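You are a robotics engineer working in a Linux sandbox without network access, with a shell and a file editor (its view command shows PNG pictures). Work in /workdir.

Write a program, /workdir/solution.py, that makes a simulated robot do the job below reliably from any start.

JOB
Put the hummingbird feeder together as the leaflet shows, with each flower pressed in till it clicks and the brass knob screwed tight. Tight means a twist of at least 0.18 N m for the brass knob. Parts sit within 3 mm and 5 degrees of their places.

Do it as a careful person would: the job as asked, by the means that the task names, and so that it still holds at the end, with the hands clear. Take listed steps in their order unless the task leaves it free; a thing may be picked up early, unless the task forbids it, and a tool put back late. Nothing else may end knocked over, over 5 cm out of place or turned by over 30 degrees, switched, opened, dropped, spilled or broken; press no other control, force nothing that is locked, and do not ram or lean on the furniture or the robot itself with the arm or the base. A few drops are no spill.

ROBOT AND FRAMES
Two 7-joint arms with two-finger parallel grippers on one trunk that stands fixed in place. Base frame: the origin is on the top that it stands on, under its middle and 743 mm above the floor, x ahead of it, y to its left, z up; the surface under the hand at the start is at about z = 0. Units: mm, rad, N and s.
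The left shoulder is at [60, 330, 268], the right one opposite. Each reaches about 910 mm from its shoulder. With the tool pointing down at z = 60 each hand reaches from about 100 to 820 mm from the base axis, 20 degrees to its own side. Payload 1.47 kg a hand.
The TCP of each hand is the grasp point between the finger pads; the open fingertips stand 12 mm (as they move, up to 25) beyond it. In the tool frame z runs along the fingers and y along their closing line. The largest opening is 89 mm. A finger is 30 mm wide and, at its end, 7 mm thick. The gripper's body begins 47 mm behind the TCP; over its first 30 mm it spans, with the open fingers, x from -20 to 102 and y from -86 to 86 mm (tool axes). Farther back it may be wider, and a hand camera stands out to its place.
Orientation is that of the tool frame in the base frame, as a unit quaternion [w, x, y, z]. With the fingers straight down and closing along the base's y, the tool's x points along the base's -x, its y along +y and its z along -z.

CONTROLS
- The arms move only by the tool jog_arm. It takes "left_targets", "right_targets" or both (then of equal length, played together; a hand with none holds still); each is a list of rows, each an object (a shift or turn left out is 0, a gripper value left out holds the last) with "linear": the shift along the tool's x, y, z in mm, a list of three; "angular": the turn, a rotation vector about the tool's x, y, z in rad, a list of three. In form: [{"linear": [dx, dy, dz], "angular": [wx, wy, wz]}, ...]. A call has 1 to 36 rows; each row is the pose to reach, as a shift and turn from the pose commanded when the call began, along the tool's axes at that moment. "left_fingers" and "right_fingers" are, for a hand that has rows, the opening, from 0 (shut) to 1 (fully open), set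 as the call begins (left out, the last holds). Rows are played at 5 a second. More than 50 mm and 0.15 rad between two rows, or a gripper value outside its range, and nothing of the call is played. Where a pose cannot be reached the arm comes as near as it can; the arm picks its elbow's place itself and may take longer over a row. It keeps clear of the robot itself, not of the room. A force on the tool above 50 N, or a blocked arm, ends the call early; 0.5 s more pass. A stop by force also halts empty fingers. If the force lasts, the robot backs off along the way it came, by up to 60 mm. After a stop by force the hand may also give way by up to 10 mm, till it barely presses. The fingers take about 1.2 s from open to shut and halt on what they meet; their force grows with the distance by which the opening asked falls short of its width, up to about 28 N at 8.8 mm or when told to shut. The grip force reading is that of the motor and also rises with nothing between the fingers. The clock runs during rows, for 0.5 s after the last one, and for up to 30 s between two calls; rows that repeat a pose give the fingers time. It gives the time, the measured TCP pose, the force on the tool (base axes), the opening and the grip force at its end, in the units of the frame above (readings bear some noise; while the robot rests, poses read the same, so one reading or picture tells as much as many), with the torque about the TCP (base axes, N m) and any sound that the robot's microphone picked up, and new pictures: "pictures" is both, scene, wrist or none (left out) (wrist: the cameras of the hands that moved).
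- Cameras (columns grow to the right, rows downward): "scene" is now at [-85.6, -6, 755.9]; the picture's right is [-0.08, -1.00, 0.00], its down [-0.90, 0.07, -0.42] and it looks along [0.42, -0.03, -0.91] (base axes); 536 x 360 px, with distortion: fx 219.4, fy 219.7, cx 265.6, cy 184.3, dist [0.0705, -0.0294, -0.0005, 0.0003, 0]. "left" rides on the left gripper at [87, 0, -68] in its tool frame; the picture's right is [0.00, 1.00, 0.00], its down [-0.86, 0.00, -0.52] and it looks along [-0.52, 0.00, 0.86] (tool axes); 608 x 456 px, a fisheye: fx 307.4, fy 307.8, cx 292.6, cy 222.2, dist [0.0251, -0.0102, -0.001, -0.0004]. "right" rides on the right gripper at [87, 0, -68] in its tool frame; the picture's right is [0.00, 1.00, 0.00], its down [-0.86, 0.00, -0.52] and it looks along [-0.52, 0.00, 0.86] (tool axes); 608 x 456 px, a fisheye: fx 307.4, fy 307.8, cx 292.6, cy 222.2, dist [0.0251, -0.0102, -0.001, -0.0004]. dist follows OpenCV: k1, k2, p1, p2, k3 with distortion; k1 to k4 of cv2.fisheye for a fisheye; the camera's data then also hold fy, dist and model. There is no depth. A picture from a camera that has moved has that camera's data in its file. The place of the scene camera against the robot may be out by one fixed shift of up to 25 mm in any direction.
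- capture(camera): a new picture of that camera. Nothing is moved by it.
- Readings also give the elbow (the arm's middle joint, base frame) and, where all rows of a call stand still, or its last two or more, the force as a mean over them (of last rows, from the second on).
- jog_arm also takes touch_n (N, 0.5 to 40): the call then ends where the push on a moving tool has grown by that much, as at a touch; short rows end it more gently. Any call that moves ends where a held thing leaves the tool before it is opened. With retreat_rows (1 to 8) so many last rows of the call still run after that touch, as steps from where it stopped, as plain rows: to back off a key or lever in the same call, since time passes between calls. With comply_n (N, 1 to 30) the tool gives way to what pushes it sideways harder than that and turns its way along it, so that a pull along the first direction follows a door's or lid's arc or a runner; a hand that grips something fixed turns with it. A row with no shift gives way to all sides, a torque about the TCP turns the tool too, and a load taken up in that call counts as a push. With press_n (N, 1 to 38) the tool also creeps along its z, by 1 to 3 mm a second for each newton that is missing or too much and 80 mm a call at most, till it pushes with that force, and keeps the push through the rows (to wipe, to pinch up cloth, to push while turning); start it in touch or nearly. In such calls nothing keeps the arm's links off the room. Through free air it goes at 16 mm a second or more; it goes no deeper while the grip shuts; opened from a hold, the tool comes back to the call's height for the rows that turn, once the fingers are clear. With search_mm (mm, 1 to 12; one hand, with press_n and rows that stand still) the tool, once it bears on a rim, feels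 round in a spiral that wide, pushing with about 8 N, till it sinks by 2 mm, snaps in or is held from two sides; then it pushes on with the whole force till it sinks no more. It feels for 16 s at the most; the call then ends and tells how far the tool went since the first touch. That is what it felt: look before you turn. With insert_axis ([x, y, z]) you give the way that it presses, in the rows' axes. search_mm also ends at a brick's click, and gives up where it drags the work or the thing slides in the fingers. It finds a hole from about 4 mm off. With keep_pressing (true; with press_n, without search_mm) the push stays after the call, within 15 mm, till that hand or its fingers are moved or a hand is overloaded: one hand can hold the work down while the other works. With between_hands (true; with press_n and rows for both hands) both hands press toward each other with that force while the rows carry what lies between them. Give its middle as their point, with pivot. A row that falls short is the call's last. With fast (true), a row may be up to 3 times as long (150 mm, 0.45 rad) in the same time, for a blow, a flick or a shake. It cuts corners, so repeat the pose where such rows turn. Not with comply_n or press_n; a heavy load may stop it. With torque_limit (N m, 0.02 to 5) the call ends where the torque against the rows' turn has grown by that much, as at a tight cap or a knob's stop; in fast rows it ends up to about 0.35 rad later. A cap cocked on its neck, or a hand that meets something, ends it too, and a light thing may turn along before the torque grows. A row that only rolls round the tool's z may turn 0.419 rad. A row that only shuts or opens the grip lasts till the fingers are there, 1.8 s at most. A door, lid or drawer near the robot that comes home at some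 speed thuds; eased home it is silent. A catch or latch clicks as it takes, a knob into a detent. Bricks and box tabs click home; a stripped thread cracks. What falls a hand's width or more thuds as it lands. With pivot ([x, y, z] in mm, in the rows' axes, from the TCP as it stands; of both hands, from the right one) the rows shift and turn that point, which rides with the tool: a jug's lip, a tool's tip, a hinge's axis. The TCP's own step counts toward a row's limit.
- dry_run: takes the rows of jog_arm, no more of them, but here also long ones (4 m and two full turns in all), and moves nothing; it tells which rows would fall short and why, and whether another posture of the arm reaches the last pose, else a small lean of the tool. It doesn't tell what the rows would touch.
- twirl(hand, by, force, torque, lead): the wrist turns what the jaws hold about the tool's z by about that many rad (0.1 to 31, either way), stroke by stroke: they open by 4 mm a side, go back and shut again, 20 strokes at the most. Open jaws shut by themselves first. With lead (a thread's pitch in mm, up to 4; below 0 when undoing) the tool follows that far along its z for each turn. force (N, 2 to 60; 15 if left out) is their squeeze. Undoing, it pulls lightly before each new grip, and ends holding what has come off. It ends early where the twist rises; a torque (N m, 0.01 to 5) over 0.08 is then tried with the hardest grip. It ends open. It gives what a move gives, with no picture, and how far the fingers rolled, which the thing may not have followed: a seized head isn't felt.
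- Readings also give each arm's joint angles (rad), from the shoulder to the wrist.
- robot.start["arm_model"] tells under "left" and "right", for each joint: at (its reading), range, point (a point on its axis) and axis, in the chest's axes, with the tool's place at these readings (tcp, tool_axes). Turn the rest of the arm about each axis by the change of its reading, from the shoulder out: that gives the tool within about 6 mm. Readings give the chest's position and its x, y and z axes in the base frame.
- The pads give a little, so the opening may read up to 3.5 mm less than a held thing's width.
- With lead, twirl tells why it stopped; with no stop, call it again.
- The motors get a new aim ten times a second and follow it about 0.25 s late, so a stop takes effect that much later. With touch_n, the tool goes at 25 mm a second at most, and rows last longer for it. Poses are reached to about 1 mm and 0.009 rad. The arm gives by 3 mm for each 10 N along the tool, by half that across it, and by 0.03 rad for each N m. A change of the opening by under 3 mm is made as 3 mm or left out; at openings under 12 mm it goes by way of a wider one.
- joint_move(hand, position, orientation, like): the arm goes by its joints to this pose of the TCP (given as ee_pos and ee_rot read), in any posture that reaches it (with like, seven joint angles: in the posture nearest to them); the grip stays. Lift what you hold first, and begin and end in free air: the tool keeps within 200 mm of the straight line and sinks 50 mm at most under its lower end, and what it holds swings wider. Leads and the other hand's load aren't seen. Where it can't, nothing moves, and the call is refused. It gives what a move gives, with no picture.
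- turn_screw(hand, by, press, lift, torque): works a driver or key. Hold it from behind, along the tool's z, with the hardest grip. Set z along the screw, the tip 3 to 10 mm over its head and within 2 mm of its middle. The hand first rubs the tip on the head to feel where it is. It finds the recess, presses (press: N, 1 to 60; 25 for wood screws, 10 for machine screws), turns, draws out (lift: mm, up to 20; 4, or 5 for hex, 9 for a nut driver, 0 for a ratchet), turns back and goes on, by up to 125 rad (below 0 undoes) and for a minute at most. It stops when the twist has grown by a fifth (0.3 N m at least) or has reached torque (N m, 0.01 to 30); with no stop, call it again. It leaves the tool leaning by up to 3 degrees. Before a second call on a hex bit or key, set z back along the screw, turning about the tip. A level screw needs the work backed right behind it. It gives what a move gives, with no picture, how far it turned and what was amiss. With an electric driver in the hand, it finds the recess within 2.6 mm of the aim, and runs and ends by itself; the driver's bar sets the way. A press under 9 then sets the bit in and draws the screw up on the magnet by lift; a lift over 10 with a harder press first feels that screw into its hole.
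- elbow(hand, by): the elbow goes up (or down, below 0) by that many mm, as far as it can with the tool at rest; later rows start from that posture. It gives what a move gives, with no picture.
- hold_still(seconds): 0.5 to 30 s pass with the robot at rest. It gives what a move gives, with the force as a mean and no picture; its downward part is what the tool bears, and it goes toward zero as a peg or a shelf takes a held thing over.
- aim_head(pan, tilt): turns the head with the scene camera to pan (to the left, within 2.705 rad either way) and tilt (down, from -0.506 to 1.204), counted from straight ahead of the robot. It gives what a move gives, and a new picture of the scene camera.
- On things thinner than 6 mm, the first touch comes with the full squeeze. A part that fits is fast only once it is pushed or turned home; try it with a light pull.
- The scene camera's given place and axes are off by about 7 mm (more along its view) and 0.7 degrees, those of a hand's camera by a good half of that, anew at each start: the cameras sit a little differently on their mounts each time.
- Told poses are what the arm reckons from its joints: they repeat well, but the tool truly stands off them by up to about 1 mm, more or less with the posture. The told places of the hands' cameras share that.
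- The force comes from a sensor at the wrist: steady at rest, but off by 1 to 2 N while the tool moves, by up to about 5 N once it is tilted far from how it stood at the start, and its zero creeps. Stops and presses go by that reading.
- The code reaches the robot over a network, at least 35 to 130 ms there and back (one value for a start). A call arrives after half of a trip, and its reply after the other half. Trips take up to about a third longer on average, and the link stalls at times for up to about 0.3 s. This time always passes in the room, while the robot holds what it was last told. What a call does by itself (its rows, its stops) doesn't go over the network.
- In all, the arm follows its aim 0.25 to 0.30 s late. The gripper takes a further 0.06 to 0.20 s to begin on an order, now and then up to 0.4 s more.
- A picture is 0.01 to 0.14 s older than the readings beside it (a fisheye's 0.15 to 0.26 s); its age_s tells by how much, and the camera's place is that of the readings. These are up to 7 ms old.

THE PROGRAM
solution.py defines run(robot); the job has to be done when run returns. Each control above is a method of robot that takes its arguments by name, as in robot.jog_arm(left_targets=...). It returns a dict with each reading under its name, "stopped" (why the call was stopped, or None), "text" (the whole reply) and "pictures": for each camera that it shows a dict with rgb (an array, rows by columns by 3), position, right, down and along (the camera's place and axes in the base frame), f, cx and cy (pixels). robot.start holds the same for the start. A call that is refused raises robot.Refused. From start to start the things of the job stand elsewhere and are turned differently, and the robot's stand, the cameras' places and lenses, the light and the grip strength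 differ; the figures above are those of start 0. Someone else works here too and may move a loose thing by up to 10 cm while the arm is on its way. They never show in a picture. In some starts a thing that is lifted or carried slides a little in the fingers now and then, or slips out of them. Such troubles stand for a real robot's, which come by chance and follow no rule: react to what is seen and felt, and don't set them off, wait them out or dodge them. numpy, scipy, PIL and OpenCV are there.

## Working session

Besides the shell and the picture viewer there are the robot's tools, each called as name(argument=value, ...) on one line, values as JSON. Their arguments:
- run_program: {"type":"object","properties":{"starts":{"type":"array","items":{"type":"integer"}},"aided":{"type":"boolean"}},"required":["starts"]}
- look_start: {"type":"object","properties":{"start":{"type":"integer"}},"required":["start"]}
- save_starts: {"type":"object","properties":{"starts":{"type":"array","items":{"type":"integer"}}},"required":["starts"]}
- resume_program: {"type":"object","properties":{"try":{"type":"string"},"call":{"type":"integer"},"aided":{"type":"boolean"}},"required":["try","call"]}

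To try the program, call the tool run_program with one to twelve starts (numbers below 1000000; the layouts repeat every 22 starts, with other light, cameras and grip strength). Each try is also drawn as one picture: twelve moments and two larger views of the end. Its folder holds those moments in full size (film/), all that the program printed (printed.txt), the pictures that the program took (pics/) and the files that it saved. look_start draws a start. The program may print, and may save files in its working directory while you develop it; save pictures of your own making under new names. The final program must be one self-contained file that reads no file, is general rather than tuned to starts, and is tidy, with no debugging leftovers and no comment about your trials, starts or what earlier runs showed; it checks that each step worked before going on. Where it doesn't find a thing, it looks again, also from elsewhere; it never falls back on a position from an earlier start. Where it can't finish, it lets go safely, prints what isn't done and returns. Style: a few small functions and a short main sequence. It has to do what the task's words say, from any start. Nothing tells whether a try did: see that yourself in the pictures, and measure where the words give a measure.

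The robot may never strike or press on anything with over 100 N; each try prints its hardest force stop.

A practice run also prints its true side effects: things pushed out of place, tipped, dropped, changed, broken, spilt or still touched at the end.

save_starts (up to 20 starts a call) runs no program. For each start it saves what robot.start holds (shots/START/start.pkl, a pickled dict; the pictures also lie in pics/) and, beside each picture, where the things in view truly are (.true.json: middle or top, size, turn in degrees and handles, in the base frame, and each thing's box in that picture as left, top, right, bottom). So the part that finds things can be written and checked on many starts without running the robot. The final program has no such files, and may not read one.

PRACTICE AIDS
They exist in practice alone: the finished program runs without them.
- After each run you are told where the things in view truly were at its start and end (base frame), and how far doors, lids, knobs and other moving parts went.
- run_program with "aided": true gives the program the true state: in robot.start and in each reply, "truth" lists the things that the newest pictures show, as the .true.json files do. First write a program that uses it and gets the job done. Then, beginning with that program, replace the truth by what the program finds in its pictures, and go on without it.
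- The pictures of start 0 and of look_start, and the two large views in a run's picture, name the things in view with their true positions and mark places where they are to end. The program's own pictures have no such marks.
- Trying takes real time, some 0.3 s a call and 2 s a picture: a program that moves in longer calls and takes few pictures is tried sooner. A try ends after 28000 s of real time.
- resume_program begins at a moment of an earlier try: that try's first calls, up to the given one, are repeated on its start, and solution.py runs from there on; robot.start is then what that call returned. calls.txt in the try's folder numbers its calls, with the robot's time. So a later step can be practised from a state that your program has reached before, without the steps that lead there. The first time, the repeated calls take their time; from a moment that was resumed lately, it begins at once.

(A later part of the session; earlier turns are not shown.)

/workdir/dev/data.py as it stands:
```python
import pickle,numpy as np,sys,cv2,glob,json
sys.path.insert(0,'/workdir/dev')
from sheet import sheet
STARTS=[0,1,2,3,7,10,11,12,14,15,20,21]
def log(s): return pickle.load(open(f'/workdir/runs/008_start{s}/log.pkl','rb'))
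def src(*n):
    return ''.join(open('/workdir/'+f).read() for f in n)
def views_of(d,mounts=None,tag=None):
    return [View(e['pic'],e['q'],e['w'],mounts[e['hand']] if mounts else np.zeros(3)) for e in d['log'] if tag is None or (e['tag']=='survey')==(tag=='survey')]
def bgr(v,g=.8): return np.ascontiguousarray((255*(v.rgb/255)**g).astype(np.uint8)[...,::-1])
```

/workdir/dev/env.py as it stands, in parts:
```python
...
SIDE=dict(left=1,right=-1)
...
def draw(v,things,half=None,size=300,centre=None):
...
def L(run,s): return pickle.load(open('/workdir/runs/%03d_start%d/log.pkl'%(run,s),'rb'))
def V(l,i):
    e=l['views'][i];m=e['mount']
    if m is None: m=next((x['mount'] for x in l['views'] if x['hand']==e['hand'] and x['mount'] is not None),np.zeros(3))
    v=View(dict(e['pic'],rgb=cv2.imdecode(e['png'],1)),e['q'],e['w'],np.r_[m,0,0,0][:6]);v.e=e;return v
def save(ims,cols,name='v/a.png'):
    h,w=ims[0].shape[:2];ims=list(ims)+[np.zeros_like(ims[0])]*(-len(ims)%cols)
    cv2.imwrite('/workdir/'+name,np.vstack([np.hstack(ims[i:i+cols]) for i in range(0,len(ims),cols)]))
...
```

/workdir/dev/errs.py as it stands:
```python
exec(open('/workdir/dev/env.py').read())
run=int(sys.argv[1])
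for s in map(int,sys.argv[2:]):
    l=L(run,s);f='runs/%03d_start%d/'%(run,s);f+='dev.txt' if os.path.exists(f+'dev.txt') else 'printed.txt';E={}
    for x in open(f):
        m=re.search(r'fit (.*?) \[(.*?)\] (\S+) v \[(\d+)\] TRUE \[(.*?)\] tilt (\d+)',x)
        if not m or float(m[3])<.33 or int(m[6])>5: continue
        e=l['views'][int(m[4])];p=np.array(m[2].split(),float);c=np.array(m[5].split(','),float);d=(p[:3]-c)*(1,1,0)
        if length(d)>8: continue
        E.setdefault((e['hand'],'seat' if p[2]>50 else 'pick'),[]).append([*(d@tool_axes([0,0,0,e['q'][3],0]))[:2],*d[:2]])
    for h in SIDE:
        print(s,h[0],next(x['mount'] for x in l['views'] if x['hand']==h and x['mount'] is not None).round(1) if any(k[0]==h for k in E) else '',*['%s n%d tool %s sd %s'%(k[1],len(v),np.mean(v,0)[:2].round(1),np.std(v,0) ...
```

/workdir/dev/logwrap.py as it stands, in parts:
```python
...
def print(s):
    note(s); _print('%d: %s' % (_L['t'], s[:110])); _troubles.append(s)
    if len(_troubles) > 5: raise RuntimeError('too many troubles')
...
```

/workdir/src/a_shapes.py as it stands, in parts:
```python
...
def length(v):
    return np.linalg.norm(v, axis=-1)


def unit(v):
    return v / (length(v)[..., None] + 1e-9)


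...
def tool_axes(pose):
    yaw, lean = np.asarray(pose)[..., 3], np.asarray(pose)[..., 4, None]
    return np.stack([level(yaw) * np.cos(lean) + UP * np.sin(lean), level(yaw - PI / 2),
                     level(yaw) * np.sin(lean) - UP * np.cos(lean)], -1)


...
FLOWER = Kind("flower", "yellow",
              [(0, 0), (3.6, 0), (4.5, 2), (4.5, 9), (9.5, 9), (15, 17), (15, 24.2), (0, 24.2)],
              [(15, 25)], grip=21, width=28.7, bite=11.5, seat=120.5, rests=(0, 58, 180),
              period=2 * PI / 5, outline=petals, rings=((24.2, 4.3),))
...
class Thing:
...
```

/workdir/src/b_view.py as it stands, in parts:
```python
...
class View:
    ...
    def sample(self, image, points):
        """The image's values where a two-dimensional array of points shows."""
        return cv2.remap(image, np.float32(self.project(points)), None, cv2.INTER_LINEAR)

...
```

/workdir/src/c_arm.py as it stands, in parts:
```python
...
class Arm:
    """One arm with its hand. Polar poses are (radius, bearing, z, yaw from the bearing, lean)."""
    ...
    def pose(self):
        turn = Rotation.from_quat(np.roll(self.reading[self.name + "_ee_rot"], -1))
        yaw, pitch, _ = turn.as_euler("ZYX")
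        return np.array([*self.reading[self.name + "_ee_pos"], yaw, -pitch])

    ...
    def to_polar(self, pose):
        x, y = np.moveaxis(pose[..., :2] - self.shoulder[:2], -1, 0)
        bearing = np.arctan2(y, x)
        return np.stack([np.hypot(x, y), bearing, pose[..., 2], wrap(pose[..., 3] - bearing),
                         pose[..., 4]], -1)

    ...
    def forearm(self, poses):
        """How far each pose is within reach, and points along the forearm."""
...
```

resume_program(try="013_start26", call=300)

```text
start 26: the program ran to its end; ended at 555 s after 3 calls; force stops 0; side effects: none; picture: runs/014_start26/film.png
truly, at the start (base frame, mm): feeder foot middle [561.0, -96.0, 84.0], turned -84.0 degrees; ant moat middle [506.0, 91.0, 17.0], turned -24.0 degrees; nectar basin middle [346.0, -32.0, 17.0], turned 171.0 degrees; feeder cover middle [764.0, -14.0, 17.0], turned -7.0 degrees; feeder flower middle [290.0, -201.0, 13.0], turned 25.0 degrees; feeder flower middle [345.0, 289.0, 13.0], turned 129.0 degrees; feeder flower middle [105.0, -143.0, 13.0], turned -71.0 degrees; feeder flower middle [241.0, 178.0, 13.0], turned 128.0 degrees; feeder flower middle [82.0, -91.0, 13.0], turned -92.0 degrees; feeder flower middle [118.0, 169.0, 13.0], turned 28.0 degrees; brass knob middle [789.0, -160.0, 13.0], turned -127.0 degrees; flower holder middle [185.0, 20.0, 9.0], turned 0.0 degrees; leaflet middle [598.0, 283.0, 133.0], turned -1.0 degrees
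truly, at the end (base frame, mm): feeder foot middle [561.0, -96.0, 84.0], turned -84.0 degrees; ant moat middle [561.0, -96.0, 75.0], turned -42.0 degrees; nectar basin middle [562.0, -96.0, 109.0], turned 148.0 degrees; feeder cover middle [562.0, -96.0, 137.0], turned 22.0 degrees; feeder flower middle [335.0, -57.0, 10.0], turned 21.0 degrees; feeder flower middle [601.0, -127.0, 134.0], turned -106.0 degrees; feeder flower middle [569.0, -47.0, 134.0], turned -71.0 degrees; feeder flower middle [515.0, -115.0, 134.0], turned 81.0 degrees; feeder flower middle [555.0, -146.0, 134.0], turned -114.0 degrees; feeder flower middle [522.0, -65.0, 133.0], turned 86.0 degrees; brass knob middle [789.0, -160.0, 13.0], turned -127.0 degrees; leaflet middle [598.0, 283.0, 133.0], turned -1.0 degrees
refused it found no way there; nothing moved
553.6 None [399.72  -0.35 360.    -0.     0.5 ] [-0.627, -0.67, 0.213, 2.421, 0.216, 0.885, -0.166] []
554.8 None [400.46  -0.35 400.6   -0.     0.9 ] [-0.693, -0.908, 0.295, 2.642, 0.545, 0.525, -0.394] []
```

View /workdir/runs/014_start26/film.png

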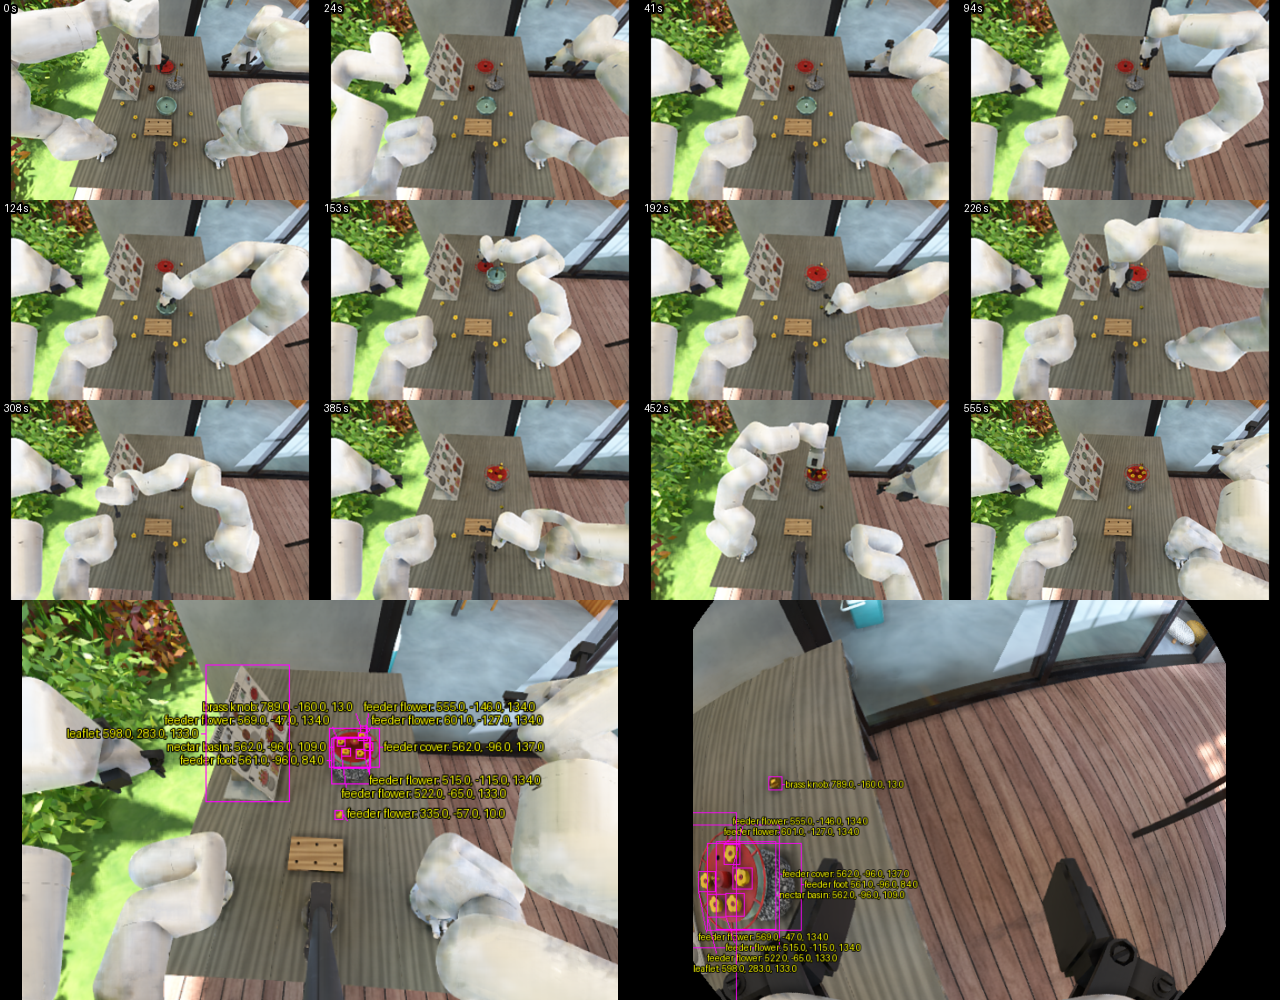

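```bash
cd /workdir && export W=175; dev/tr 13 32 "missed" 1 5 -1; dev/tr 13 32 "no flower" 1 9 -1 | grep fit; dev/tr 13 32 "no way" 1 12 -1 | tail -7; dev/tr 13 34 "missed" 1 4 -1; grep PLAN runs/013_start34/dev.txt | tail -7 | head -5 | sed -E 's/ +/ /g' | cut -c1-170
```

```text
== 32
#202 l 8 fingers=0.46 [384.7 424.2 104.5] w 40.4 
#203 fit flower [384.17 424.81 21. -0.23 0. 0.23] 0.71 v [40] TRUE [383.0, 425.0, 13.0] tilt 0 yaw -54.0
#204 l 2 [383.6 424.6 84.2] w 40.4 
#205 l 13 touch_n=4 [384.4 424.5 34.3] w 40.4 
#206 l 1 fingers=0.0 [384.5 424.6 34.4] w 0.0 
#289 fit cover [264.81 -59.72 144. -0.02 0. 0.17] 0.40 v [59] TRUE [265.0, -60.0, 137.0] tilt 0 yaw 140.0
#315 l 4 [220.9 480.3 304.9] w 88.4 
#316 elbow {'hand': 'left', 'by': 7.742190167241972} [-186.0, 233.0, 404.0] [-171.8, 207.0, 407.9] None
#317 dry: right hand would fall short: row 7, 8, 9, 10, 11, 12 (row 7: the arm would meet the robot's body; short by 15.0 mm and 1.361 rad; another posture of t
#318 dry: right hand would fall short: row 7, 8, 9, 10, 11, 12 (row 7: the arm would meet the robot's body; short by 16.0 mm and 1.379 rad; another posture of t
#319 dry: right hand would fall short: row 7, 8, 9, 10, 11, 12 (row 7: the arm would meet the robot's body; short by 15.0 mm and 1.344 rad; another posture of t
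#320 dry: right hand would fall short: row 7, 8, 9, 10, 11, 12 (row 7: the arm would meet the robot's body; short by 15.0 mm and 1.361 rad; another posture of t
#321 dry: right hand would fall short: row 7, 8, 9, 10, 11, 12 (row 7: the arm would meet the robot's body; short by 15.0 mm and 1.361 rad; another posture of t
== 34
#210 fit flower [92.14 -64.57 14.84 5.21 1.01 0.57] 0.51 v [34, 35] TRUE [90.0, -58.0, 10.0] tilt 58 yaw -94.0
#211 r 3 [134. -122.3 77.9] F [0.7 0. -2.4] w 41.2 
#212 r 17 touch_n=4 [122.3 -107.8 56.5] F [-0.1 0.1 -2.6] w 41.2 
#213 r 1 fingers=0.0 [122.2 -107.8 56.5] F [0.1 0.1 -2.4] w 0.0 
 385.5 #203 PLAN flower [ 93.05 -63.5 14.84 5.35 1.01 0.46] right [249.38 1.37 29.76 0.84 0.75] off [10. 0. 29.7] -> [576.12 0.37 172.78 -0.25 -0.26] 
 460.4 #245 PLAN flower [ 92.58 -64.91 14.84 5.27 1.01 0.6 ] left [412.83 -1.47 30.28 0.46 -0.45] off [-10. 0. 21.98] -> [697.81 -0.7 165.43 0.25 0.56] 
 540.3 #291 PLAN flower [ 97.22 -62.94 14.84 5.38 1.01 0.56] left [393.13 -1.48 47.97 0.58 -0.25] off [10. 0. 31.64] -> [464.32 -0.9 47.97 0. -0.25] RELAY
 604.7 #334 PLAN flower [ 96.72 -62.85 14.84 5.36 1.01 0.65] right [262.67 1.41 34.89 -2.33 0. ] off [-10. 0. 20.05] -> [423.67 0.79 34.89 0. 0. ] RELAY
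 647.2 #351 PLAN flower [350. -35. 14.84 0.79 1.01 0. ] right [423.51 0.79 30.6 0. -0.45] off [-2. 0. 18.47] -> [574.93 0.36 158.19 1.26 0.56] 
```

```bash
cd /workdir
f=runs/013_start39/dev.txt; n=$(grep -n "no way" $f | head -1 | cut -d: -f1); m=$(grep -n INSTALLED $f | tail -1 | cut -d: -f1); sed -n "$m,${n}p" $f | grep dry | sed -E 's/.*dry: //; s/short by.*//' | sort | uniq -c | sort -rn | head; grep "PLAN\|fit flower" $f | tail -12 | sed -E 's/ +/ /g' | cut -c1-170; W=170 dev/tr 13 39 missed 1 6 -1; grep -o "side effects.*\|flower middle[^;]*" runs/013_start39/*.txt | head -3; cat > /tmp/t10.py <<'E'
exec(open('/workdir/dev/env.py').read())
l=L(13,39);c=np.array([40,40,40.]);vs=[V(l,i) for i in range(len(l['views']))]
vs=[v for v in vs if v.sample(v.free,c[None,None])[0,0]>.5];vs.sort(key=lambda v:length(v.eye-c));ims=[]
for v in (vs[0],vs[3],vs[7]):
    im=draw(v,[Thing(FLOWER,np.array([64,54,21,0,0,0.]))],half=110,size=400,centre=c);ims.append(im)
save(ims,3)
E
OMP_NUM_THREADS=1 python /tmp/t10.py
```

```text
      4 right hand would fall short: row 12 (row 12: the arm would meet the robot's body; 
      4 left hand would fall short: row 7, 8, 9, 10, 11, 12 (row 7: the arm would meet the robot's body; 
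      2 right hand would fall short: row 7, 8, 9, 10, 11, 12 (row 7: the arm would meet the robot's body; 
      1 left hand would fall short: row 12 (row 12: the arm would meet the robot's body; 
 537.6 #274 fit flower [60.58 56.51 14.84 5.99 1.01 0.81] 0.52 v [49, 44, 45] TRUE [64.0, 54.0, 13.0] tilt 0 yaw -170.0
 537.6 #274 fit flower [197.25 217.7 3.2 0.04 3.14 0.59] 0.41 v [49, 47, 44] TRUE [196.0, 216.0, 13.0] tilt 180 yaw -86.0
 537.6 #274 fit flower holder [271.62 65.7 0. 0.03 0. 1.55] 0.46 v [49, 44, 45] 
 632.2 #316 fit flower [58.91 55.96 14.84 6.09 1.01 0.59] 0.45 v [60, 55, 56] TRUE [64.0, 54.0, 13.0] tilt 0 yaw -170.0
 632.2 #316 fit flower [196.78 218.35 3.2 -0.03 3.14 0.5 ] 0.43 v [60, 58, 56] TRUE [196.0, 216.0, 13.0] tilt 180 yaw -86.0
 632.2 #316 fit flower holder [271.95 64.98 0. 0.21 0. 1.37] 0.43 v [60, 55, 56] 
 724.1 #357 fit flower [57.35 56.3 14.84 -0.27 1.01 0.64] 0.37 v [71, 66, 67] TRUE [64.0, 54.0, 13.0] tilt 0 yaw -170.0
 724.1 #357 fit flower [198.99 216.14 3.2 -0.11 3.14 0.47] 0.40 v [69, 66, 67] TRUE [196.0, 216.0, 13.0] tilt 180 yaw -86.0
 724.1 #357 fit flower holder [272. 64.04 0. 0.17 0. 1.41] 0.42 v [71, 66, 67] 
 807.3 #399 fit flower [59.74 56.47 14.84 -0.26 1.01 0.79] 0.52 v [82, 77, 78] TRUE [64.0, 54.0, 13.0] tilt 0 yaw -170.0
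 807.3 #399 fit flower [196.59 218.5 3.2 -0.03 3.14 0.53] 0.43 v [82, 80, 78] TRUE [196.0, 216.0, 13.0] tilt 180 yaw -86.0
 807.3 #399 fit flower holder [271.59 65.49 0. 0.09 0. 1.48] 0.46 v [82, 77, 78] 
== 39
#233 r 14 fingers=0.46 [443.7 -183.9 193.3] w 40.6 
#234 r 13 fingers=0.46 [151.9 134.8 105.1] w 40.6 
#235 fit flower [149.61 131.91 21. -0.06 0. 0.33] 0.67 v [42] TRUE [152.0, 133.0, 13.0] tilt 0 yaw 35.0
#236 r 2 [149.5 131.3 84.] w 40.6 
#237 r 13 touch_n=4 [149.9 132.3 34.6] F [-1. 0.5 -0.2] w 40.6 
#238 r 1 fingers=0.0 [150. 132.4 34.7] w 0.0 
```

View /workdir/v/a.png

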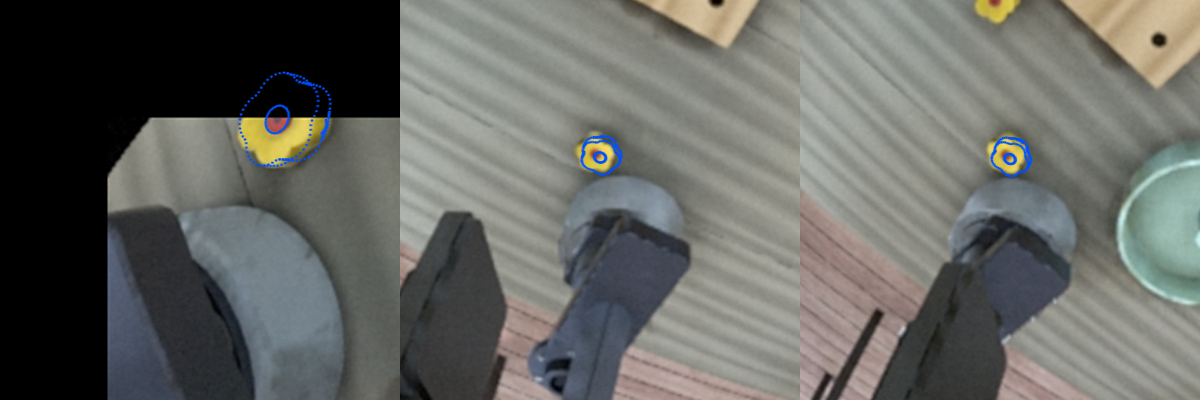

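```bash
cd /workdir && export OMP_NUM_THREADS=1 && sed -i "s/is not None).round(1)/is not None).dot(np.diag([1,1,1,57,57,57])).round(1)/; s/ n%d tool %s sd %s'%(k\[1\],len(v),np.mean(v,0)\[:2\].round(1),np.std(v,0)\[:2\].round(1))/ n%d %s'%(k[1],len(v),np.mean(v,0)[:2].round(1))/" dev/errs.py; python dev/errs.py 13 25 26 27 31 32 34 35 37 38 39 41 42 | grep pick | sed -E 's/ +/ /g'
```

```text
25 l [ 1.7 -0.9 -4.6 -0.2 0.2 0.1] pick n9 [ 0.3 -0.1] seat n18 [ 0.2 -0.1]
25 r [ 0.7 0.4 0.5 -0.1 0.2 -0. ] pick n4 [ 0.2 -0.1] seat n6 [-0.1 -0.1]
26 l [ 3.1 -0.4 -6.5 -0.1 0.2 0.1] pick n1 [1.4 0.8] seat n2 [ 1.1 -0.8]
26 r [ 2.5 1.2 5.7 -0.1 0.2 0.1] pick n9 [-0.1 0.7] seat n18 [-0.5 1. ]
27 l [ 3.2 3.1 -2. 0.1 0.2 -0.2] pick n2 [ 1.3 -0.7] seat n5 [ 0.4 -1.3]
27 r [ 4.8 2.2 -3.2 0.1 0.1 -0.2] pick n9 [1.7 0.1] seat n20 [ 1.4 -0. ]
31 l [-3.4 -0.6 1.4 0.5 -0. -0.3] pick n1 [-0.4 -1. ] seat n2 [-0.3 -0.1]
31 r [-5.1 1.1 4.6 0. -0.1 0. ] pick n11 [-0.1 -1. ] seat n22 [-0.1 -0.5]
32 l [-1.4 4. 0.8 -0.2 0.1 0. ] pick n8 [0.7 0.6] seat n18 [0.1 0.8]
32 r [ 5.3 1.5 -4.1 0. 0.3 -0. ] pick n1 [ 0.2 -0.6] seat n2 [0.1 0.7]
34 l [ 2. 3.7 -3.3 0.2 0.2 -0.2] pick n2 [0.6 0.5] seat n3 [0.6 0.4]
34 r [-3. 0.3 1.1 0.3 0. -0.1] pick n9 [ 0.1 -0.8] seat n21 [-0.2 -0.2]
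35 r [ 4.6 -1.3 -9.8 0.3 0.1 -0.2] pick n11 [ 1.9 -0.1] seat n23 [ 1.6 -0.4]
37 r [-2.8 -6. -4.3 0.1 -0. 0.2] pick n10 [0.7 0.1] seat n24 [0.3 0.5]
38 l [-6.8 1.9 6.4 0.1 -0.1 -0.3] pick n8 [-0.1 0.4] seat n15 [-0.7 0.3]
38 r [-7.9 -0.8 10.7 -0.1 -0.2 0.1] pick n4 [ 0.3 -0.4] seat n9 [ 0.6 -0. ]
39 r [-2.6 -0.8 -1.7 0.2 -0.1 -0.2] pick n9 [ 1.2 -1.1] seat n15 [ 1.2 -1.2]
41 l [-2.8 0.7 6.7 -0. 0. 0. ] pick n4 [-0.1 -0.4] seat n8 [-0.8 -0.5]
41 r [-0.4 -0.9 3.5 0.3 0.1 -0.1] pick n7 [ 0.2 -0.1] seat n17 [-0. 0.2]
42 l [ 0.2 -3.2 -0.1 0.1 0.1 0.1] pick n3 [ 0.2 -0.3] seat n7 [-0.1 -0. ]
42 r [ 1.7 3.8 -2. 0.1 0.2 -0.2] pick n6 [ 0.4 -0. ] seat n13 [0.2 0. ]
```

```bash
cd /workdir && export OMP_NUM_THREADS=1 && cat > /tmp/t11.py <<'E'
exec(open('/workdir/dev/env.py').read())
class R: start=None
D=[]
for s in (25,26,27,31,32,34,35,37,38,39,41,42):
    l=L(13,s)
    for i,(n,h,op,r) in enumerate(l['calls']):
        if n!='jog_arm':continue
        J=r[h+'_joint angles'];A=Arm(R,h,SIDE[h]);A.reading=r;p=A.pose[None];sp,F=A.forearm(p);w,e=F[0,0],F[0,-1]
        a=tool_axes(p)[0,:,2];out=unit((p[0,:3]-247*a-A.shoulder)*(1,1,0));pit=lambda v:np.arctan2(-v[2],v@out)
        if abs(J[4])<1.2: D.append((s,i+1,length(w-A.shoulder),J[3],pit(a)-pit(w-e)-.22,J[5],J[4],*A.to_polar(p[0])[[0,2,3,4]]))
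D=np.array(D);print(D[np.argsort(D[:,2])][:40:3]);print(D[np.argsort(D[:,4])][:40:4]);print(np.std(D[:,4]-D[:,5]))
E
python /tmp/t11.py | sed -E 's/ +/ /g'
```

```text
[[ 34. 211. 109.58 3.16 0.62 1.1 -1.19 220.49 77.9 0.95 0.75]
 [ 38. 379. 125.23 3.16 1.49 1.63 -0.56 159.81 157.8 -2.45 -0.27]
 [ 39. 49. 132.96 3.15 1.18 1.23 0.36 171.84 121.7 -0.03 0.03]
 [ 32. 274. 139.26 3.14 0.04 0.04 -0.2 266.24 29.4 -0.45 0.25]
 [ 38. 384. 140.35 3.13 1.41 1.46 -0.38 172.21 172.4 -2.49 -0.28]
 [ 25. 154. 143.4 3.12 0.8 0.83 0.33 152.54 36.9 0.01 -0.25]
 [ 35. 45. 147.24 3.11 1.09 1.09 -0.02 187.06 121.7 -0.02 0.01]
 [ 39. 70. 147.83 3.11 1.19 1.21 -0.2 175.26 131.6 0. 0. ]
 [ 39. 50. 150.45 3.09 1.26 1.31 0.32 170.31 142.2 -0.01 0.01]
 [ 37. 270. 153.05 3.1 0.77 0.73 0.38 271.83 158.7 0.77 0.57]
 [ 42. 175. 157.46 3.07 0.76 0.78 0.23 167.73 36.5 0. -0.25]
 [ 35. 229. 158.25 3.08 1.39 1.4 0.13 155.9 157.3 -0.77 -0. ]
 [ 25. 188. 159.28 3.07 1.35 1.35 -0.09 162.28 155.9 0.25 0. ]
 [ 31. 92. 159.73 3.06 0.96 0.99 0.3 118.66 38.3 -0.01 -0.45]]
[[ 42. 244. 190.56 3. -1.75 -1.65 -0.11 355.44 57.4 0.02 1.08]
 [ 42. 247. 190.29 2.99 -1.75 -1.65 -0.11 355.44 57.4 0.02 1.08]
 [ 42. 232. 190.08 3. -1.75 -1.65 -0.11 355.36 57.6 0.02 1.08]
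 [ 42. 237. 190.21 3. -1.75 -1.65 -0.11 355.44 57.5 0.02 1.08]
 [ 42. 228. 189.54 3. -1.75 -1.66 -0.11 355.21 57.9 0.02 1.08]
 [ 26. 253. 231.7 2.83 -1.65 -1.65 0.01 393.1 33.5 0.01 1.08]
 [ 42. 225. 245.16 2.78 -1.57 -1.57 0. 414.69 33.4 -0.02 1.08]
 [ 38. 320. 278.23 2.67 -1.46 -1.46 0.01 453.25 25.2 0. 1.08]
 [ 38. 323. 173.79 3.02 -0.82 -0.82 -0.11 392.43 88.5 -0.01 0.8 ]
 [ 32. 275. 139.92 3.14 0.05 0.05 -0.2 266.59 29.3 -0.45 0.25]]
0.05141379184039185
```

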